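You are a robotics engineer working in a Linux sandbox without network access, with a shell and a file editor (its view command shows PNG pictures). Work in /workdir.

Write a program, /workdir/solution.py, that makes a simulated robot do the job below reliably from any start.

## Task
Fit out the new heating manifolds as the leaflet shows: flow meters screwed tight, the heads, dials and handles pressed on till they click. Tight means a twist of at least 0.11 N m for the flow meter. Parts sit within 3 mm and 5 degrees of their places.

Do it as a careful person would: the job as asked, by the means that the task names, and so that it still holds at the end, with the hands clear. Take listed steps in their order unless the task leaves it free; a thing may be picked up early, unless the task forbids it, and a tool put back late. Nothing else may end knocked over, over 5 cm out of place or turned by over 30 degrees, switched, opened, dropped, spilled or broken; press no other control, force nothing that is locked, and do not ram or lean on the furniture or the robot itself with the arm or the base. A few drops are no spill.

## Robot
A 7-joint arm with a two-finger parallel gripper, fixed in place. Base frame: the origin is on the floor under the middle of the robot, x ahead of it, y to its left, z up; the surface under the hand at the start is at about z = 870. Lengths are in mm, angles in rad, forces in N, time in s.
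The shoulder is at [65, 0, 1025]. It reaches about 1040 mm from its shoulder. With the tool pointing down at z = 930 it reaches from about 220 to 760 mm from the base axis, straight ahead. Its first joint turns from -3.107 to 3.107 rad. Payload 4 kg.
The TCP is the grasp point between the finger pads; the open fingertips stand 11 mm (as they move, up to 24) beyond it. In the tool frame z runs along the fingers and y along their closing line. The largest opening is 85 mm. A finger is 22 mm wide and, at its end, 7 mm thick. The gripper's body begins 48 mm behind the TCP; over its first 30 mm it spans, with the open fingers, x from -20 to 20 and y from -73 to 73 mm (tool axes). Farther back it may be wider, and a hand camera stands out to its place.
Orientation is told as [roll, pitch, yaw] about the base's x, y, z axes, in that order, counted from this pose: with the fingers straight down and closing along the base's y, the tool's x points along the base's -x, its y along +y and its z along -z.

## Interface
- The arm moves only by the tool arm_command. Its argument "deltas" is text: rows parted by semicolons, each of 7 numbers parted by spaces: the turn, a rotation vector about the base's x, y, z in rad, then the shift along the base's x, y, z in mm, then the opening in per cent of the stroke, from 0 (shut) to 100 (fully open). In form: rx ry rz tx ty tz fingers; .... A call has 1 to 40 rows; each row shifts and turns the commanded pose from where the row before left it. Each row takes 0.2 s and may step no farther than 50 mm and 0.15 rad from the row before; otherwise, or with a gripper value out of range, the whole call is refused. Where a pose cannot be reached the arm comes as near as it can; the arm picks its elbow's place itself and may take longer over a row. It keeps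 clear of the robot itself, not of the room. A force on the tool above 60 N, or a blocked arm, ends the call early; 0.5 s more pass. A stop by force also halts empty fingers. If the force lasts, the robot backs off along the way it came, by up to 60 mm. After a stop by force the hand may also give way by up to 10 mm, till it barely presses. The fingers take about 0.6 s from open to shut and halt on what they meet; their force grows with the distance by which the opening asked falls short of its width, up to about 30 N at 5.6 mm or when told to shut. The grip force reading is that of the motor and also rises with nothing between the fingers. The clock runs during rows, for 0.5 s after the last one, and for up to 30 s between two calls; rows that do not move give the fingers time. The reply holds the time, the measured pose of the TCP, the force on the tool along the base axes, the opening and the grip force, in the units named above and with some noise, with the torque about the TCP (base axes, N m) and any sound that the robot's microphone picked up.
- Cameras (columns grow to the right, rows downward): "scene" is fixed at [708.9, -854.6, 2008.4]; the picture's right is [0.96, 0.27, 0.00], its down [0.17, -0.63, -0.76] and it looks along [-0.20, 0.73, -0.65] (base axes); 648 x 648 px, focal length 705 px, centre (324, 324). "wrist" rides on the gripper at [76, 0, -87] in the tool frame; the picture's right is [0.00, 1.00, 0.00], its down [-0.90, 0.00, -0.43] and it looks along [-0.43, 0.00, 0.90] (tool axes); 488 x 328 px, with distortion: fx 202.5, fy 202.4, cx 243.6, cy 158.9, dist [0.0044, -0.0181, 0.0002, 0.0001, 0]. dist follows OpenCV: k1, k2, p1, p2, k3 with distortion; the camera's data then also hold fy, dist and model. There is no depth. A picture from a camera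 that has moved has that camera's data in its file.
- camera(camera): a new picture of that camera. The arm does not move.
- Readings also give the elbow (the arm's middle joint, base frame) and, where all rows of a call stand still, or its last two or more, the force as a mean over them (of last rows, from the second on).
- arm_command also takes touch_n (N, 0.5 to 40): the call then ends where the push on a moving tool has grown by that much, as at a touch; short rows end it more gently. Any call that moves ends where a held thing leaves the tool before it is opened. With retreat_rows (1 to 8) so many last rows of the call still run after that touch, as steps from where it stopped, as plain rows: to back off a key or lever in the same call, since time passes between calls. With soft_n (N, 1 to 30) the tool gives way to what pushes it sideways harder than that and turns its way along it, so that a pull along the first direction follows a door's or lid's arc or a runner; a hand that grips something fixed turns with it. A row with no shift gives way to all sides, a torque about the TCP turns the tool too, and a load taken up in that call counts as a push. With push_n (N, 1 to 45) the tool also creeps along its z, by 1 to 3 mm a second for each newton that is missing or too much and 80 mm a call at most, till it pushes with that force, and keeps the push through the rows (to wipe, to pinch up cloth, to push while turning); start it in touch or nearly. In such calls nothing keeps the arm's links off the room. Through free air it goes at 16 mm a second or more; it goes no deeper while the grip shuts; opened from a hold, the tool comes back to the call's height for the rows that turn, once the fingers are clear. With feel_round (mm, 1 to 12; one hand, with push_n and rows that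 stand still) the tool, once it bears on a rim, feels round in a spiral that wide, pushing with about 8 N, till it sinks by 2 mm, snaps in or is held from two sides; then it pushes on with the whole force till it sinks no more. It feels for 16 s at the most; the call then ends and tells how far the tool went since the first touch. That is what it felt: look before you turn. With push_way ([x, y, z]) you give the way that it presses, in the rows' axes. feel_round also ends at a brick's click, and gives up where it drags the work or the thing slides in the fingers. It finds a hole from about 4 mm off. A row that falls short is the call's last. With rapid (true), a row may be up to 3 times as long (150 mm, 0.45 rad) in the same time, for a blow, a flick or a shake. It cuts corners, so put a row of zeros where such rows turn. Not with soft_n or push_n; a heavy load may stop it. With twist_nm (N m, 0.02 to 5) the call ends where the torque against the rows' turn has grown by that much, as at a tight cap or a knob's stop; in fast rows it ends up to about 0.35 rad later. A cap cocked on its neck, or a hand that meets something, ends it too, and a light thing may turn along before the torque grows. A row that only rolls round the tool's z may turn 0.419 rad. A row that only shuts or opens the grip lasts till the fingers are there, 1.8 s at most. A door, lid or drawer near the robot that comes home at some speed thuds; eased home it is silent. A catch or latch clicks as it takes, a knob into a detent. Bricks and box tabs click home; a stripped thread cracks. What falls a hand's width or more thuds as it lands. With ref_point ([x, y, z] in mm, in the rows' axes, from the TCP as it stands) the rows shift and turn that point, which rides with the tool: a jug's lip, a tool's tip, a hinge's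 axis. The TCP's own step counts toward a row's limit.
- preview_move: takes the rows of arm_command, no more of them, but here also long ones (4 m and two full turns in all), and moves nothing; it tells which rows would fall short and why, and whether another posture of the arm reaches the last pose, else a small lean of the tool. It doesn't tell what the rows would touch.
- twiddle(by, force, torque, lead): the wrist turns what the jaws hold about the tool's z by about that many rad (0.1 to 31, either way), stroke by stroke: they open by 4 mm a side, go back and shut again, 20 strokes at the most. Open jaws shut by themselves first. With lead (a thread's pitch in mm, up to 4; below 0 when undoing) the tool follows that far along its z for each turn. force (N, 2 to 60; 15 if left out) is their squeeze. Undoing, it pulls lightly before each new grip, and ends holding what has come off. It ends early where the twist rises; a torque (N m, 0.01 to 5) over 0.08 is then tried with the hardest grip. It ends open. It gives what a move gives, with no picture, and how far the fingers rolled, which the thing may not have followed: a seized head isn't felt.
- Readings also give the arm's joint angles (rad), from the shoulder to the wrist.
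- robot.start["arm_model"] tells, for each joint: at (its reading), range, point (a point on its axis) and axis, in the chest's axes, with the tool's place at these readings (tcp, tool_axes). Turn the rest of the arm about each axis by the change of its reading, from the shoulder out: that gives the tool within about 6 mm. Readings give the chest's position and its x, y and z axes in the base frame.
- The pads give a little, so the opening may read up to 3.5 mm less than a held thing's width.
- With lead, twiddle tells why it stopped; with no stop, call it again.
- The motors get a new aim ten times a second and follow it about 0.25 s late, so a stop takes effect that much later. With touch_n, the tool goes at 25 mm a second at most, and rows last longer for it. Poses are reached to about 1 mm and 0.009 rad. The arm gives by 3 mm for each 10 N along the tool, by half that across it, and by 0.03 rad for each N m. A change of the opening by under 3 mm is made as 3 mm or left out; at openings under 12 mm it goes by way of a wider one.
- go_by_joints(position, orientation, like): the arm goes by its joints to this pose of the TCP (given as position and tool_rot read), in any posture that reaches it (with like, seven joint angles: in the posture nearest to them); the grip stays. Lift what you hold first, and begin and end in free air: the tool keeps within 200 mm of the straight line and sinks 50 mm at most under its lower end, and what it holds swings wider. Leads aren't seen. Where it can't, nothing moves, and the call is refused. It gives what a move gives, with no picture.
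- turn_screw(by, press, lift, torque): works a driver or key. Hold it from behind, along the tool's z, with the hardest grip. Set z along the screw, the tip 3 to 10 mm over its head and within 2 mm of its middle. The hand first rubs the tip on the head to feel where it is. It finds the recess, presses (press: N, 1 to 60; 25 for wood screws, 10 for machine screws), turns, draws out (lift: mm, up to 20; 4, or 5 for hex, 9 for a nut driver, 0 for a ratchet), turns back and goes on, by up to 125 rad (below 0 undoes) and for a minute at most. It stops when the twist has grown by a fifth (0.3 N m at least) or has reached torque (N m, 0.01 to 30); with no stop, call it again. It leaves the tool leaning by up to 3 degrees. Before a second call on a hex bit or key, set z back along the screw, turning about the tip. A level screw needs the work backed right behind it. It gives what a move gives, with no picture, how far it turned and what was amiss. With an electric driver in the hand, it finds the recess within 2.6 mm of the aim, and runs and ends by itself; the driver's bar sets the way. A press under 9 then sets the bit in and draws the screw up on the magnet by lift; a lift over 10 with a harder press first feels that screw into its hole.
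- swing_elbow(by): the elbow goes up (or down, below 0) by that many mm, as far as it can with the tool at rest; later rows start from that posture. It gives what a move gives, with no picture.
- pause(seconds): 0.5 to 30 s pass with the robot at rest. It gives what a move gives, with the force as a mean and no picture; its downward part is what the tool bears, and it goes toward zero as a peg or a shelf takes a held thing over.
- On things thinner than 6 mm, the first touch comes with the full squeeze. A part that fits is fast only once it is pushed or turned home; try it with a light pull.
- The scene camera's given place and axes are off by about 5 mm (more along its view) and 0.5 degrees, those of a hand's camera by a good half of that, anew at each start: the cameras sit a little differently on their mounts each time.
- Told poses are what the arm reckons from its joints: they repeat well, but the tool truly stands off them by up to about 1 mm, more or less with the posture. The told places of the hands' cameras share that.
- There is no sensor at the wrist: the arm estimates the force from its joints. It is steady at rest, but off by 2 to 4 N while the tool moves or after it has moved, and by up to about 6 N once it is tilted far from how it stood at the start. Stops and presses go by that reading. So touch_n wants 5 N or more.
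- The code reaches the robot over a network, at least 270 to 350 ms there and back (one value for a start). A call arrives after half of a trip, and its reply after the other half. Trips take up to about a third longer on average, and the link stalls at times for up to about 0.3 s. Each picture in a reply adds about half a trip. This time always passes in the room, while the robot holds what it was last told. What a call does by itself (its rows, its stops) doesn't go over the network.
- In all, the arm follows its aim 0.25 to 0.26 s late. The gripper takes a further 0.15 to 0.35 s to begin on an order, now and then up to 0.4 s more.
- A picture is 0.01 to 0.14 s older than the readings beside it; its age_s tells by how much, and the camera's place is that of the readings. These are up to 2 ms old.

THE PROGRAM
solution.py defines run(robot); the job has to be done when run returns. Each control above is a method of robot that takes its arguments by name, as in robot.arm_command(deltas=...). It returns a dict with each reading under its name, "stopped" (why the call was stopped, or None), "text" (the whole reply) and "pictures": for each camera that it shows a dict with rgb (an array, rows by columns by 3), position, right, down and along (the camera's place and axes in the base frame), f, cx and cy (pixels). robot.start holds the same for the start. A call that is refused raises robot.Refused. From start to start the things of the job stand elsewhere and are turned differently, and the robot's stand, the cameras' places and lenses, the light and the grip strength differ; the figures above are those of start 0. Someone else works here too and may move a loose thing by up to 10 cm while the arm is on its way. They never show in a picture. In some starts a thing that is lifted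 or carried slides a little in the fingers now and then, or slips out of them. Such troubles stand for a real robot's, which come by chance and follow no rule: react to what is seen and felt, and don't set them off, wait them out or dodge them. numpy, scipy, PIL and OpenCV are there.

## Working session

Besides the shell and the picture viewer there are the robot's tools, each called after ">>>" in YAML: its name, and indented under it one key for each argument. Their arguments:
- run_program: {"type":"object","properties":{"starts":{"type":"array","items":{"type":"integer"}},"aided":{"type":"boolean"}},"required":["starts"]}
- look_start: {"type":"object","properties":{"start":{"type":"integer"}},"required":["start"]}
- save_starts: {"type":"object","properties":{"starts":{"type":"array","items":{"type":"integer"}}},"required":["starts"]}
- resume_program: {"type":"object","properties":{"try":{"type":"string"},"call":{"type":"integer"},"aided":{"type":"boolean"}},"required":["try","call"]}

Start 0 reads:
time: 0.0
position: [43.8, 373.5, 1158.0]
tool_rot: [0.002, -0.002, 0.0]
ft_force: [0.0, 0.0, 0.0]
torque: [0.0, 0.0, 0.0]
grip_width: 85.3
finger_force: 0.1
joint angles: [1.632, 0.143, 0.026, 1.344, -0.002, 1.653, 1.534]
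elbow: [61.9, 60.0, 1441.1]
chest position: [-0.1, 0.1, 1024.9]
chest axes: [[1.0, 0.0002, 0.0], [-0.0002, 1.0, 0.0], [0.0, 0.0, 1.0]]
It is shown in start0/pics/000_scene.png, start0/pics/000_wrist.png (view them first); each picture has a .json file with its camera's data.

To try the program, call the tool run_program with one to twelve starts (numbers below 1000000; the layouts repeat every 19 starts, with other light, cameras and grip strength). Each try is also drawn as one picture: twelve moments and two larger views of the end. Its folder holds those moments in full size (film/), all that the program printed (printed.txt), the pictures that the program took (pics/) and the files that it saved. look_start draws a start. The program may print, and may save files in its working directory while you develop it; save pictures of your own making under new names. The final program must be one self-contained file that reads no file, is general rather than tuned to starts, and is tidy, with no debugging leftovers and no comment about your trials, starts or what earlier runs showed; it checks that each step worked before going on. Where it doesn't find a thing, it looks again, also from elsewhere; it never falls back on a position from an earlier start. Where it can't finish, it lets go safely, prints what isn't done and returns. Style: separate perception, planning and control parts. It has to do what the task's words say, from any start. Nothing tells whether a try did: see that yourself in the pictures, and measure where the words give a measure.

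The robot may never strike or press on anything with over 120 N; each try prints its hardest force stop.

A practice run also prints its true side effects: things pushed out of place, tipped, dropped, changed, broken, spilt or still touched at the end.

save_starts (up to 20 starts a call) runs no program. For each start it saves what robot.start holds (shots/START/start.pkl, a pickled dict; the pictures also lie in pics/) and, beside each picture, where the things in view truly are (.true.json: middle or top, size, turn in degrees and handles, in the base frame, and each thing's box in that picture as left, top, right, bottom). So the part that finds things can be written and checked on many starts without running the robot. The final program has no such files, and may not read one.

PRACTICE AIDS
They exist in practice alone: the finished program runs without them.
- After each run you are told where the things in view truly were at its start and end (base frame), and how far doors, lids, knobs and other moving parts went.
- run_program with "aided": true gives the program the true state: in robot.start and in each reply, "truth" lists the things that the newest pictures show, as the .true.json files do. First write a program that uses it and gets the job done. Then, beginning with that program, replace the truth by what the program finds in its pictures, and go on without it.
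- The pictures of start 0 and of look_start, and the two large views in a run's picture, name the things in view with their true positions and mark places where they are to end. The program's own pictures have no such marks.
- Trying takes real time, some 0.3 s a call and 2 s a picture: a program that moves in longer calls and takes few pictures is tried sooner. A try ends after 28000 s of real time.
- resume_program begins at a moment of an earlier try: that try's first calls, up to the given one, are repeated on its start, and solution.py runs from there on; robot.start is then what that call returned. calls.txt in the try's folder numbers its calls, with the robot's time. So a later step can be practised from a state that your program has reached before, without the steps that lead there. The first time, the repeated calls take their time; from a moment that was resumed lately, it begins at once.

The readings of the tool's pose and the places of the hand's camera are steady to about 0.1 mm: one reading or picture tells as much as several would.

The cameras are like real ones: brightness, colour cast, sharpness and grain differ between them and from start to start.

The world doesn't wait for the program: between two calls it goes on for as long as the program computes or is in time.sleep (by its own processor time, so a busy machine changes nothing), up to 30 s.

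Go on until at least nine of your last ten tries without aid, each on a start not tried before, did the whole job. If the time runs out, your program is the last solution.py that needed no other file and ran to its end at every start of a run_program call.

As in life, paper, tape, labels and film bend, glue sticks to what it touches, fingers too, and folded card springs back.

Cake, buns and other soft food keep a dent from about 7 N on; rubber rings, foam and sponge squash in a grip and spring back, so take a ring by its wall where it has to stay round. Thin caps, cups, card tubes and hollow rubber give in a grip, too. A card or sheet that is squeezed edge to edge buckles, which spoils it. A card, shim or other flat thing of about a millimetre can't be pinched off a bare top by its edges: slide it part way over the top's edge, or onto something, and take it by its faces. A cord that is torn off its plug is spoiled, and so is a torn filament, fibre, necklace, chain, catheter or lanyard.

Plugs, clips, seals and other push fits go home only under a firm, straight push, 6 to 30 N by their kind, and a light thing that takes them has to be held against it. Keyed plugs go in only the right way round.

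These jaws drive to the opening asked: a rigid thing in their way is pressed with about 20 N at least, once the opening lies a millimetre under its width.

```bash
cd /workdir && ls -laR . | head -50 && cat start0/pics/*.json && nproc && free -g && python3 -c "import cv2, numpy, scipy; print(cv2.__version__, numpy.__version__, scipy.__version__)"
```

```text
.:
total 16
drwxr-xr-x  4 agent agent 4096 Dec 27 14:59 .
drwxr-xr-x 22 root  root  4096 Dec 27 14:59 ..
drwxr-xr-x  2 agent agent 4096 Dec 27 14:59 pics
drwxr-xr-x  3 agent agent 4096 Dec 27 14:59 start0

./pics:
total 8
drwxr-xr-x 2 agent agent 4096 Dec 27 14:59 .
drwxr-xr-x 4 agent agent 4096 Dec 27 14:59 ..

./start0:
total 12
drwxr-xr-x 3 agent agent 4096 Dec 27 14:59 .
drwxr-xr-x 4 agent agent 4096 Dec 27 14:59 ..
drwxr-xr-x 2 agent agent 4096 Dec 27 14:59 pics

./start0/pics:
total 976
drwxr-xr-x 2 agent agent   4096 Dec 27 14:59 .
drwxr-xr-x 3 agent agent   4096 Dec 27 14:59 ..
-rw-r--r-- 1 agent agent    194 Jan  1  1970 000_scene.json
-rw-r--r-- 1 agent agent 744857 Jan  1  1970 000_scene.png
-rw-r--r-- 1 agent agent    270 Jan  1  1970 000_wrist.json
-rw-r--r-- 1 agent agent 235213 Jan  1  1970 000_wrist.png
{"position": [708.9, -854.6, 2008.4], "right": [0.9641, 0.2657, 0.0], "down": [0.1736, -0.63, -0.7569], "along": [-0.2011, 0.7297, -0.6535], "f": 704.9, "cx": 324.0, "cy": 324.0, "age_s": 0.043}{"position": [-32.3, 373.1, 1245.1], "right": [-0.0005, 1.0, 0.0003], "down": [0.9021, 0.0003, 0.4316], "along": [0.4316, 0.0004, -0.9021], "f": 202.5, "cx": 243.6, "cy": 158.9, "fy": 202.4, "dist": [0.0044, -0.0181, 0.0002, 0.0001, 0], "model": "radial", "age_s": 0.05}2
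               total        used        free      shared  buff/cache   available
Mem:               3           0           3           0           0           3
Swap:              0           0           0
4.12.0 2.3.5 1.16.1
```

View /workdir/start0/pics/000_scene.png

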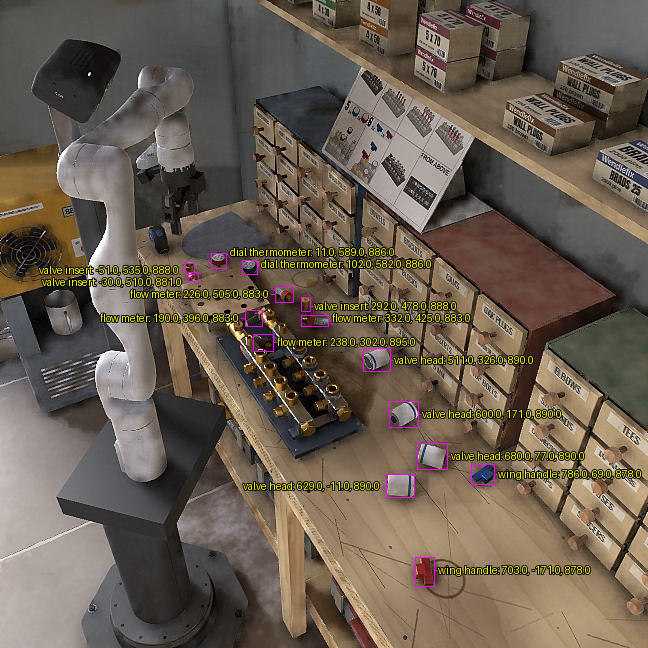

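View /workdir/start0/pics/000_wrist.png

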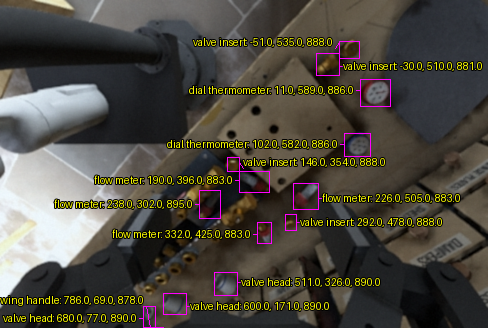

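>>> save_starts:
  starts: [0,1,2,3,4,5,6,7,8,9,10,11,12,13,14,15,16,17,18]

```text
shots/0: start.pkl, pics/000_scene.true.json, pics/000_wrist.true.json
shots/1: start.pkl, pics/000_scene.true.json, pics/000_wrist.true.json
shots/2: start.pkl, pics/000_scene.true.json, pics/000_wrist.true.json
shots/3: start.pkl, pics/000_scene.true.json, pics/000_wrist.true.json
shots/4: start.pkl, pics/000_scene.true.json, pics/000_wrist.true.json
shots/5: start.pkl, pics/000_scene.true.json, pics/000_wrist.true.json
shots/6: start.pkl, pics/000_scene.true.json, pics/000_wrist.true.json
shots/7: start.pkl, pics/000_scene.true.json, pics/000_wrist.true.json
shots/8: start.pkl, pics/000_scene.true.json, pics/000_wrist.true.json
shots/9: start.pkl, pics/000_scene.true.json, pics/000_wrist.true.json
shots/10: start.pkl, pics/000_scene.true.json, pics/000_wrist.true.json
shots/11: start.pkl, pics/000_scene.true.json, pics/000_wrist.true.json
shots/12: start.pkl, pics/000_scene.true.json, pics/000_wrist.true.json
shots/13: start.pkl, pics/000_scene.true.json, pics/000_wrist.true.json
shots/14: start.pkl, pics/000_scene.true.json, pics/000_wrist.true.json
shots/15: start.pkl, pics/000_scene.true.json, pics/000_wrist.true.json
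shots/16: start.pkl, pics/000_scene.true.json, pics/000_wrist.true.json
shots/17: start.pkl, pics/000_scene.true.json, pics/000_wrist.true.json
shots/18: start.pkl, pics/000_scene.true.json, pics/000_wrist.true.json
```

>>> look_start:
  start: 1

```text
time: 0.0
position: [375.1, 31.3, 1184.8]
tool_rot: [-0.002, 0.0, -0.002]
ft_force: [0.0, 0.0, 0.0]
torque: [0.0, 0.0, 0.0]
grip_width: 85.1
finger_force: 0.0
joint angles: [1.941, -0.396, 1.272, 1.426, 0.391, 1.819, 2.55]
elbow: [126.1, -143.1, 1415.0]
chest position: [0.1, 0.1, 1024.7]
chest axes: [[1.0, -0.0004, 0.0], [0.0004, 1.0, 0.0], [0.0, 0.0, 1.0]]
pictures: runs/002_start1/pics/000_scene.png, runs/002_start1/pics/000_wrist.png
```

```bash
cd /workdir && ls -R shots/0 runs && cat shots/0/pics/000_scene.true.json && python3 -c "
import pickle
d=pickle.load(open('shots/0/start.pkl','rb'))
for k,v in d.items():
    if k=='pictures':
        for c,p in v.items(): print(c,{a:(b if a!='rgb' else b.shape) for a,b in p.items()})
    else: print(k,v)
"
```

```text
runs:
002_start1

runs/002_start1:
pics

runs/002_start1/pics:
000_scene.json
000_scene.png
000_wrist.json
000_wrist.png

shots/0:
pics
start.pkl

shots/0/pics:
000_scene.json
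000_scene.png
000_scene.true.json
000_wrist.json
000_wrist.png
000_wrist.true.json
{"time_s": 0.0, "things": [{"name": "valve insert", "centre": [292.0, 478.0, 888.0], "size": [22.0, 22.0, 36.0], "yaw": 49.0, "tilt": 0, "foot_top_z": [870.0, 906.0], "box": [301, 297, 310, 311]}, {"name": "valve insert", "centre": [146.0, 354.0, 888.0], "size": [22.0, 22.0, 36.0], "yaw": -173.0, "tilt": 0, "foot_top_z": [870.0, 906.0]}, {"name": "valve insert", "centre": [-51.0, 535.0, 888.0], "size": [22.0, 22.0, 36.0], "yaw": -155.0, "tilt": 0, "foot_top_z": [870.0, 906.0], "box": [185, 263, 194, 274]}, {"name": "valve insert", "centre": [-30.0, 510.0, 881.0], "size": [22.0, 22.0, 36.0], "yaw": 36.0, "tilt": 79, "foot_top_z": [862.0, 900.0], "box": [188, 272, 198, 281]}, {"name": "flow meter", "centre": [238.0, 302.0, 895.0], "size": [27.0, 27.0, 66.0], "yaw": 149.0, "tilt": 99, "foot_top_z": [877.0, 913.0], "box": [253, 334, 273, 351]}, {"name": "valve head", "centre": [629.0, -11.0, 890.0], "size": [40.0, 40.0, 53.0], "yaw": 9.0, "tilt": 90, "foot_top_z": [870.0, 910.0], "box": [386, 474, 414, 497]}, {"name": "flow meter", "centre": [190.0, 396.0, 883.0], "size": [27.0, 27.0, 66.0], "yaw": 149.0, "tilt": 90, "foot_top_z": [865.0, 902.0], "box": [245, 310, 262, 326]}, {"name": "valve head", "centre": [600.0, 171.0, 890.0], "size": [40.0, 40.0, 53.0], "yaw": 51.0, "tilt": 90, "foot_top_z": [870.0, 910.0], "box": [389, 401, 418, 427]}, {"name": "flow meter", "centre": [226.0, 505.0, 883.0], "size": [27.0, 27.0, 66.0], "yaw": 142.0, "tilt": 99, "foot_top_z": [865.0, 901.0], "box": [275, 287, 293, 302]}, {"name": "valve head", "centre": [680.0, 77.0, 890.0], "size": [40.0, 40.0, 53.0], "yaw": 174.0, "tilt": 90, "foot_top_z": [870.0, 910.0], "box": [417, 443, 447, 469]}, {"name": "flow meter",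 "centre": [332.0, 425.0, 883.0], "size": [27.0, 27.0, 66.0], "yaw": 19.0, "tilt": 99, "foot_top_z": [865.0, 901.0], "box": [301, 315, 328, 326]}, {"name": "valve head", "centre": [511.0, 326.0, 890.0], "size": [40.0, 40.0, 53.0], "yaw": -133.0, "tilt": 90, "foot_top_z": [870.0, 910.0], "box": [363, 348, 390, 371]}, {"name": "dial thermometer", "centre": [11.0, 589.0, 886.0], "size": [40.0, 40.0, 32.0], "yaw": -47.0, "tilt": 0, "foot_top_z": [870.0, 903.0], "box": [211, 253, 226, 268]}, {"name": "wing handle", "centre": [703.0, -171.0, 878.0], "size": [54.0, 16.0, 28.0], "yaw": 109.0, "tilt": 90, "foot_top_z": [870.0, 886.0], "box": [415, 557, 434, 586]}, {"name": "dial thermometer", "centre": [102.0, 582.0, 886.0], "size": [40.0, 40.0, 32.0], "yaw": -70.0, "tilt": 0, "foot_top_z": [870.0, 903.0], "box": [242, 260, 257, 274]}, {"name": "wing handle", "centre": [786.0, 69.0, 878.0], "size": [54.0, 16.0, 28.0], "yaw": -126.0, "tilt": 90, "foot_top_z": [870.0, 886.0], "box": [471, 464, 494, 484]}]}stopped None
text time: 0.0
position: [43.8, 373.5, 1158.0]
tool_rot: [0.002, -0.002, 0.0]
ft_force: [0.0, 0.0, 0.0]
torque: [0.0, 0.0, 0.0]
grip_width: 85.3
finger_force: 0.1
joint angles: [1.632, 0.143, 0.026, 1.344, -0.002, 1.653, 1.534]
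elbow: [61.9, 60.0, 1441.1]
chest position: [-0.1, 0.1, 1024.9]
chest axes: [[1.0, 0.0002, 0.0], [-0.0002, 1.0, 0.0], [0.0, 0.0, 1.0]]
time 0.0
position [43.8, 373.5, 1158.0]
tool_rot [0.002, -0.002, 0.0]
ft_force [0.0, 0.0, 0.0]
torque [0.0, 0.0, 0.0]
grip_width 85.3
finger_force 0.1
joint angles [1.632, 0.143, 0.026, 1.344, -0.002, 1.653, 1.534]
elbow [61.9, 60.0, 1441.1]
chest position [-0.1, 0.1, 1024.9]
chest axes [[1.0, 0.0002, 0.0], [-0.0002, 1.0, 0.0], [0.0, 0.0, 1.0]]
scene {'position': array([ 708.9, -854.6, 2008.4]), 'right': array([0.9641, 0.2657, 0.    ]), 'down': array([ 0.1736, -0.63  , -0.7569]), 'along': array([-0.2011,  0.7297, -0.6535]), 'f': 704.9, 'cx': 324.0, 'cy': 324.0, 'age_s': 0.043, 'rgb': (648, 648, 3)}
wrist {'position': array([ -32.3,  373.1, 1245.1]), 'right': array([-5.e-04,  1.e+00,  3.e-04]), 'down': array([9.021e-01, 3.000e-04, 4.316e-01]), 'along': array([ 4.316e-01,  4.000e-04, -9.021e-01]), 'f': 202.5, 'cx': 243.6, 'cy': 158.9, 'fy': 202.4, 'dist': array([ 0.0044, -0.0181,  0.0002,  0.0001,  0.    ]), 'model': 'radial', 'age_s': 0.05, 'rgb': (328, 488, 3)}
arm_model {'at': [1.63276, 0.14294, 0.02548, 1.3446, -0.00244, 1.65318, 1.53397], 'range': [[-3.05433, 3.05433], [-2.19911, 2.19911], [-3.05433, 3.05433], [0.03491, 2.53073], [-3.05433, 3.05433], [-2.04204, 2.04204], [-3.05433, 3.05433]], 'point': [[60.0, 0.0, -128.4], [65.4, 0.3, 0.0], [69.9, 30.6, 208.2], [61.7, 60.3, 416.4], [47.6, 267.7, 433.8], [43.6, 373.1, 442.6], [43.6, 373.3, 275.1]], 'axis': [[0.0, 0.0, 1.0], [-0.9981, -0.0618, 0.0], [0.0088, -0.1422, -0.9898], [-0.9993, -0.0366, -0.0036], [0.0367, -0.9959, -0.0832], [-0.9993, -0.0368, -0.0012], [-0.0012, -0.001, 1.0]], 'slides': [False, False, False, False, False, False, False], 'tcp': [43.8, 373.4, 133.1], 'tool_axes':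 [[-1.0, 0.0001, -0.0012], [0.0001, 1.0, 0.001], [0.0012, 0.001, -1.0]]}
```

View /workdir/runs/002_start1/pics/000_scene.png

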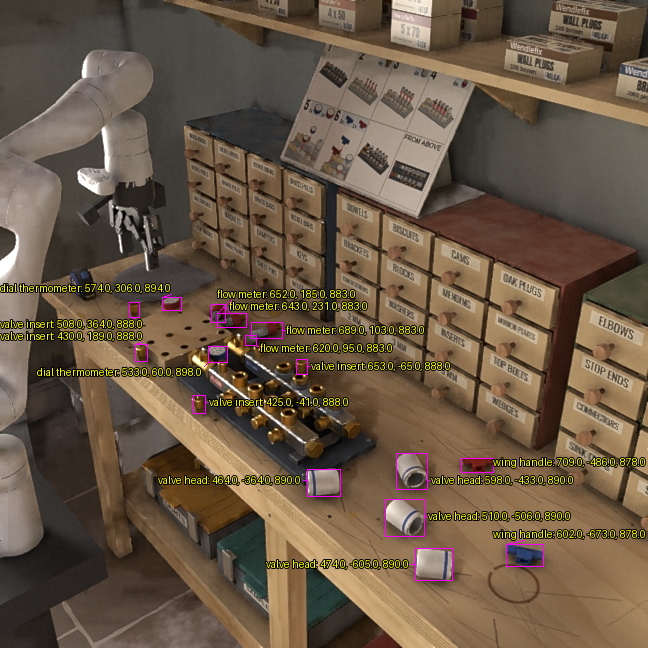

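View /workdir/runs/002_start1/pics/000_wrist.png

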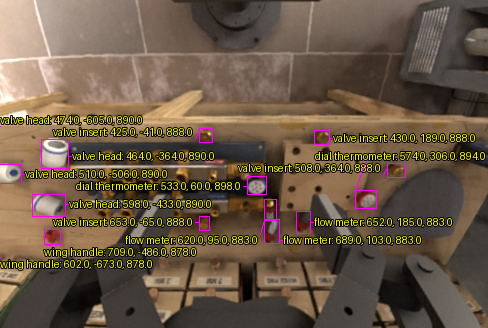

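```bash
cd /workdir && mkdir -p dev && python3 -c "
import cv2, numpy as np
ims=[cv2.imread(f'shots/{i}/pics/000_scene.png') for i in range(19)]
print([i.shape for i in ims])
for k in range(0,19,4):
    s=[cv2.resize(i,(648,648)) for i in ims[k:k+4]]
    while len(s)<4: s.append(np.zeros_like(s[0]))
    cv2.imwrite(f'dev/sc{k}.png',np.vstack([np.hstack(s[:2]),np.hstack(s[2:])]))
im=ims[0][60:240,310:490]
cv2.imwrite('dev/leaf0.png',cv2.resize(im,None,fx=6,fy=6,interpolation=cv2.INTER_CUBIC))
"; cat shots/0/pics/000_wrist.true.json
```

```text
[(648, 648, 3), (648, 648, 3), (648, 648, 3), (648, 648, 3), (648, 648, 3), (648, 648, 3), (648, 648, 3), (648, 648, 3), (648, 648, 3), (648, 648, 3), (648, 648, 3), (648, 648, 3), (648, 648, 3), (648, 648, 3), (648, 648, 3), (648, 648, 3), (648, 648, 3), (648, 648, 3), (648, 648, 3)]
{"time_s": 0.0, "things": [{"name": "valve insert", "centre": [292.0, 478.0, 888.0], "size": [22.0, 22.0, 36.0], "yaw": 49.0, "tilt": 0, "foot_top_z": [870.0, 906.0], "box": [285, 214, 296, 230]}, {"name": "valve insert", "centre": [146.0, 354.0, 888.0], "size": [22.0, 22.0, 36.0], "yaw": -173.0, "tilt": 0, "foot_top_z": [870.0, 906.0], "box": [227, 157, 239, 171]}, {"name": "valve insert", "centre": [-51.0, 535.0, 888.0], "size": [22.0, 22.0, 36.0], "yaw": -155.0, "tilt": 0, "foot_top_z": [870.0, 906.0], "box": [339, 41, 359, 58]}, {"name": "valve insert", "centre": [-30.0, 510.0, 881.0], "size": [22.0, 22.0, 36.0], "yaw": 36.0, "tilt": 79, "foot_top_z": [862.0, 900.0], "box": [316, 53, 339, 75]}, {"name": "flow meter", "centre": [238.0, 302.0, 895.0], "size": [27.0, 27.0, 66.0], "yaw": 149.0, "tilt": 99, "foot_top_z": [877.0, 913.0], "box": [199, 190, 220, 218]}, {"name": "valve head", "centre": [629.0, -11.0, 890.0], "size": [40.0, 40.0, 53.0], "yaw":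 9.0, "tilt": 90, "foot_top_z": [870.0, 910.0]}, {"name": "flow meter", "centre": [190.0, 396.0, 883.0], "size": [27.0, 27.0, 66.0], "yaw": 149.0, "tilt": 90, "foot_top_z": [865.0, 902.0], "box": [239, 171, 269, 192]}, {"name": "valve head", "centre": [600.0, 171.0, 890.0], "size": [40.0, 40.0, 53.0], "yaw": 51.0, "tilt": 90, "foot_top_z": [870.0, 910.0], "box": [163, 293, 186, 314]}, {"name": "flow meter", "centre": [226.0, 505.0, 883.0], "size": [27.0, 27.0, 66.0], "yaw": 142.0, "tilt": 99, "foot_top_z": [865.0, 901.0], "box": [293, 183, 318, 209]}, {"name": "valve head", "centre": [680.0, 77.0, 890.0], "size": [40.0, 40.0, 53.0], "yaw": 174.0, "tilt": 90, "foot_top_z": [870.0, 910.0], "box": [143, 306, 155, 327]}, {"name": "flow meter", "centre": [332.0, 425.0, 883.0], "size": [27.0, 27.0, 66.0], "yaw": 19.0, "tilt": 99, "foot_top_z": [865.0, 901.0], "box": [257, 222, 271, 243]}, {"name": "valve head", "centre": [511.0, 326.0, 890.0], "size": [40.0, 40.0, 53.0], "yaw": -133.0, "tilt": 90, "foot_top_z": [870.0, 910.0], "box": [214, 272, 237, 295]}, {"name": "dial thermometer", "centre": [11.0, 589.0, 886.0], "size": [40.0, 40.0, 32.0], "yaw": -47.0, "tilt": 0, "foot_top_z": [870.0, 903.0], "box": [360, 79, 390, 106]}, {"name": "wing handle", "centre": [703.0, -171.0, 878.0], "size": [54.0, 16.0, 28.0], "yaw": 109.0, "tilt": 90, "foot_top_z": [870.0, 886.0]}, {"name": "dial thermometer", "centre": [102.0, 582.0, 886.0], "size": [40.0, 40.0, 32.0], "yaw": -70.0, "tilt": 0, "foot_top_z": [870.0, 903.0], "box": [344, 133, 370, 156]}, {"name": "wing handle", "centre": [786.0, 69.0, 878.0], "size": [54.0, 16.0, 28.0], "yaw": -126.0, "tilt": 90, "foot_top_z": [870.0, 886.0], "box": [150, 327, 163, 336]}]}
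```

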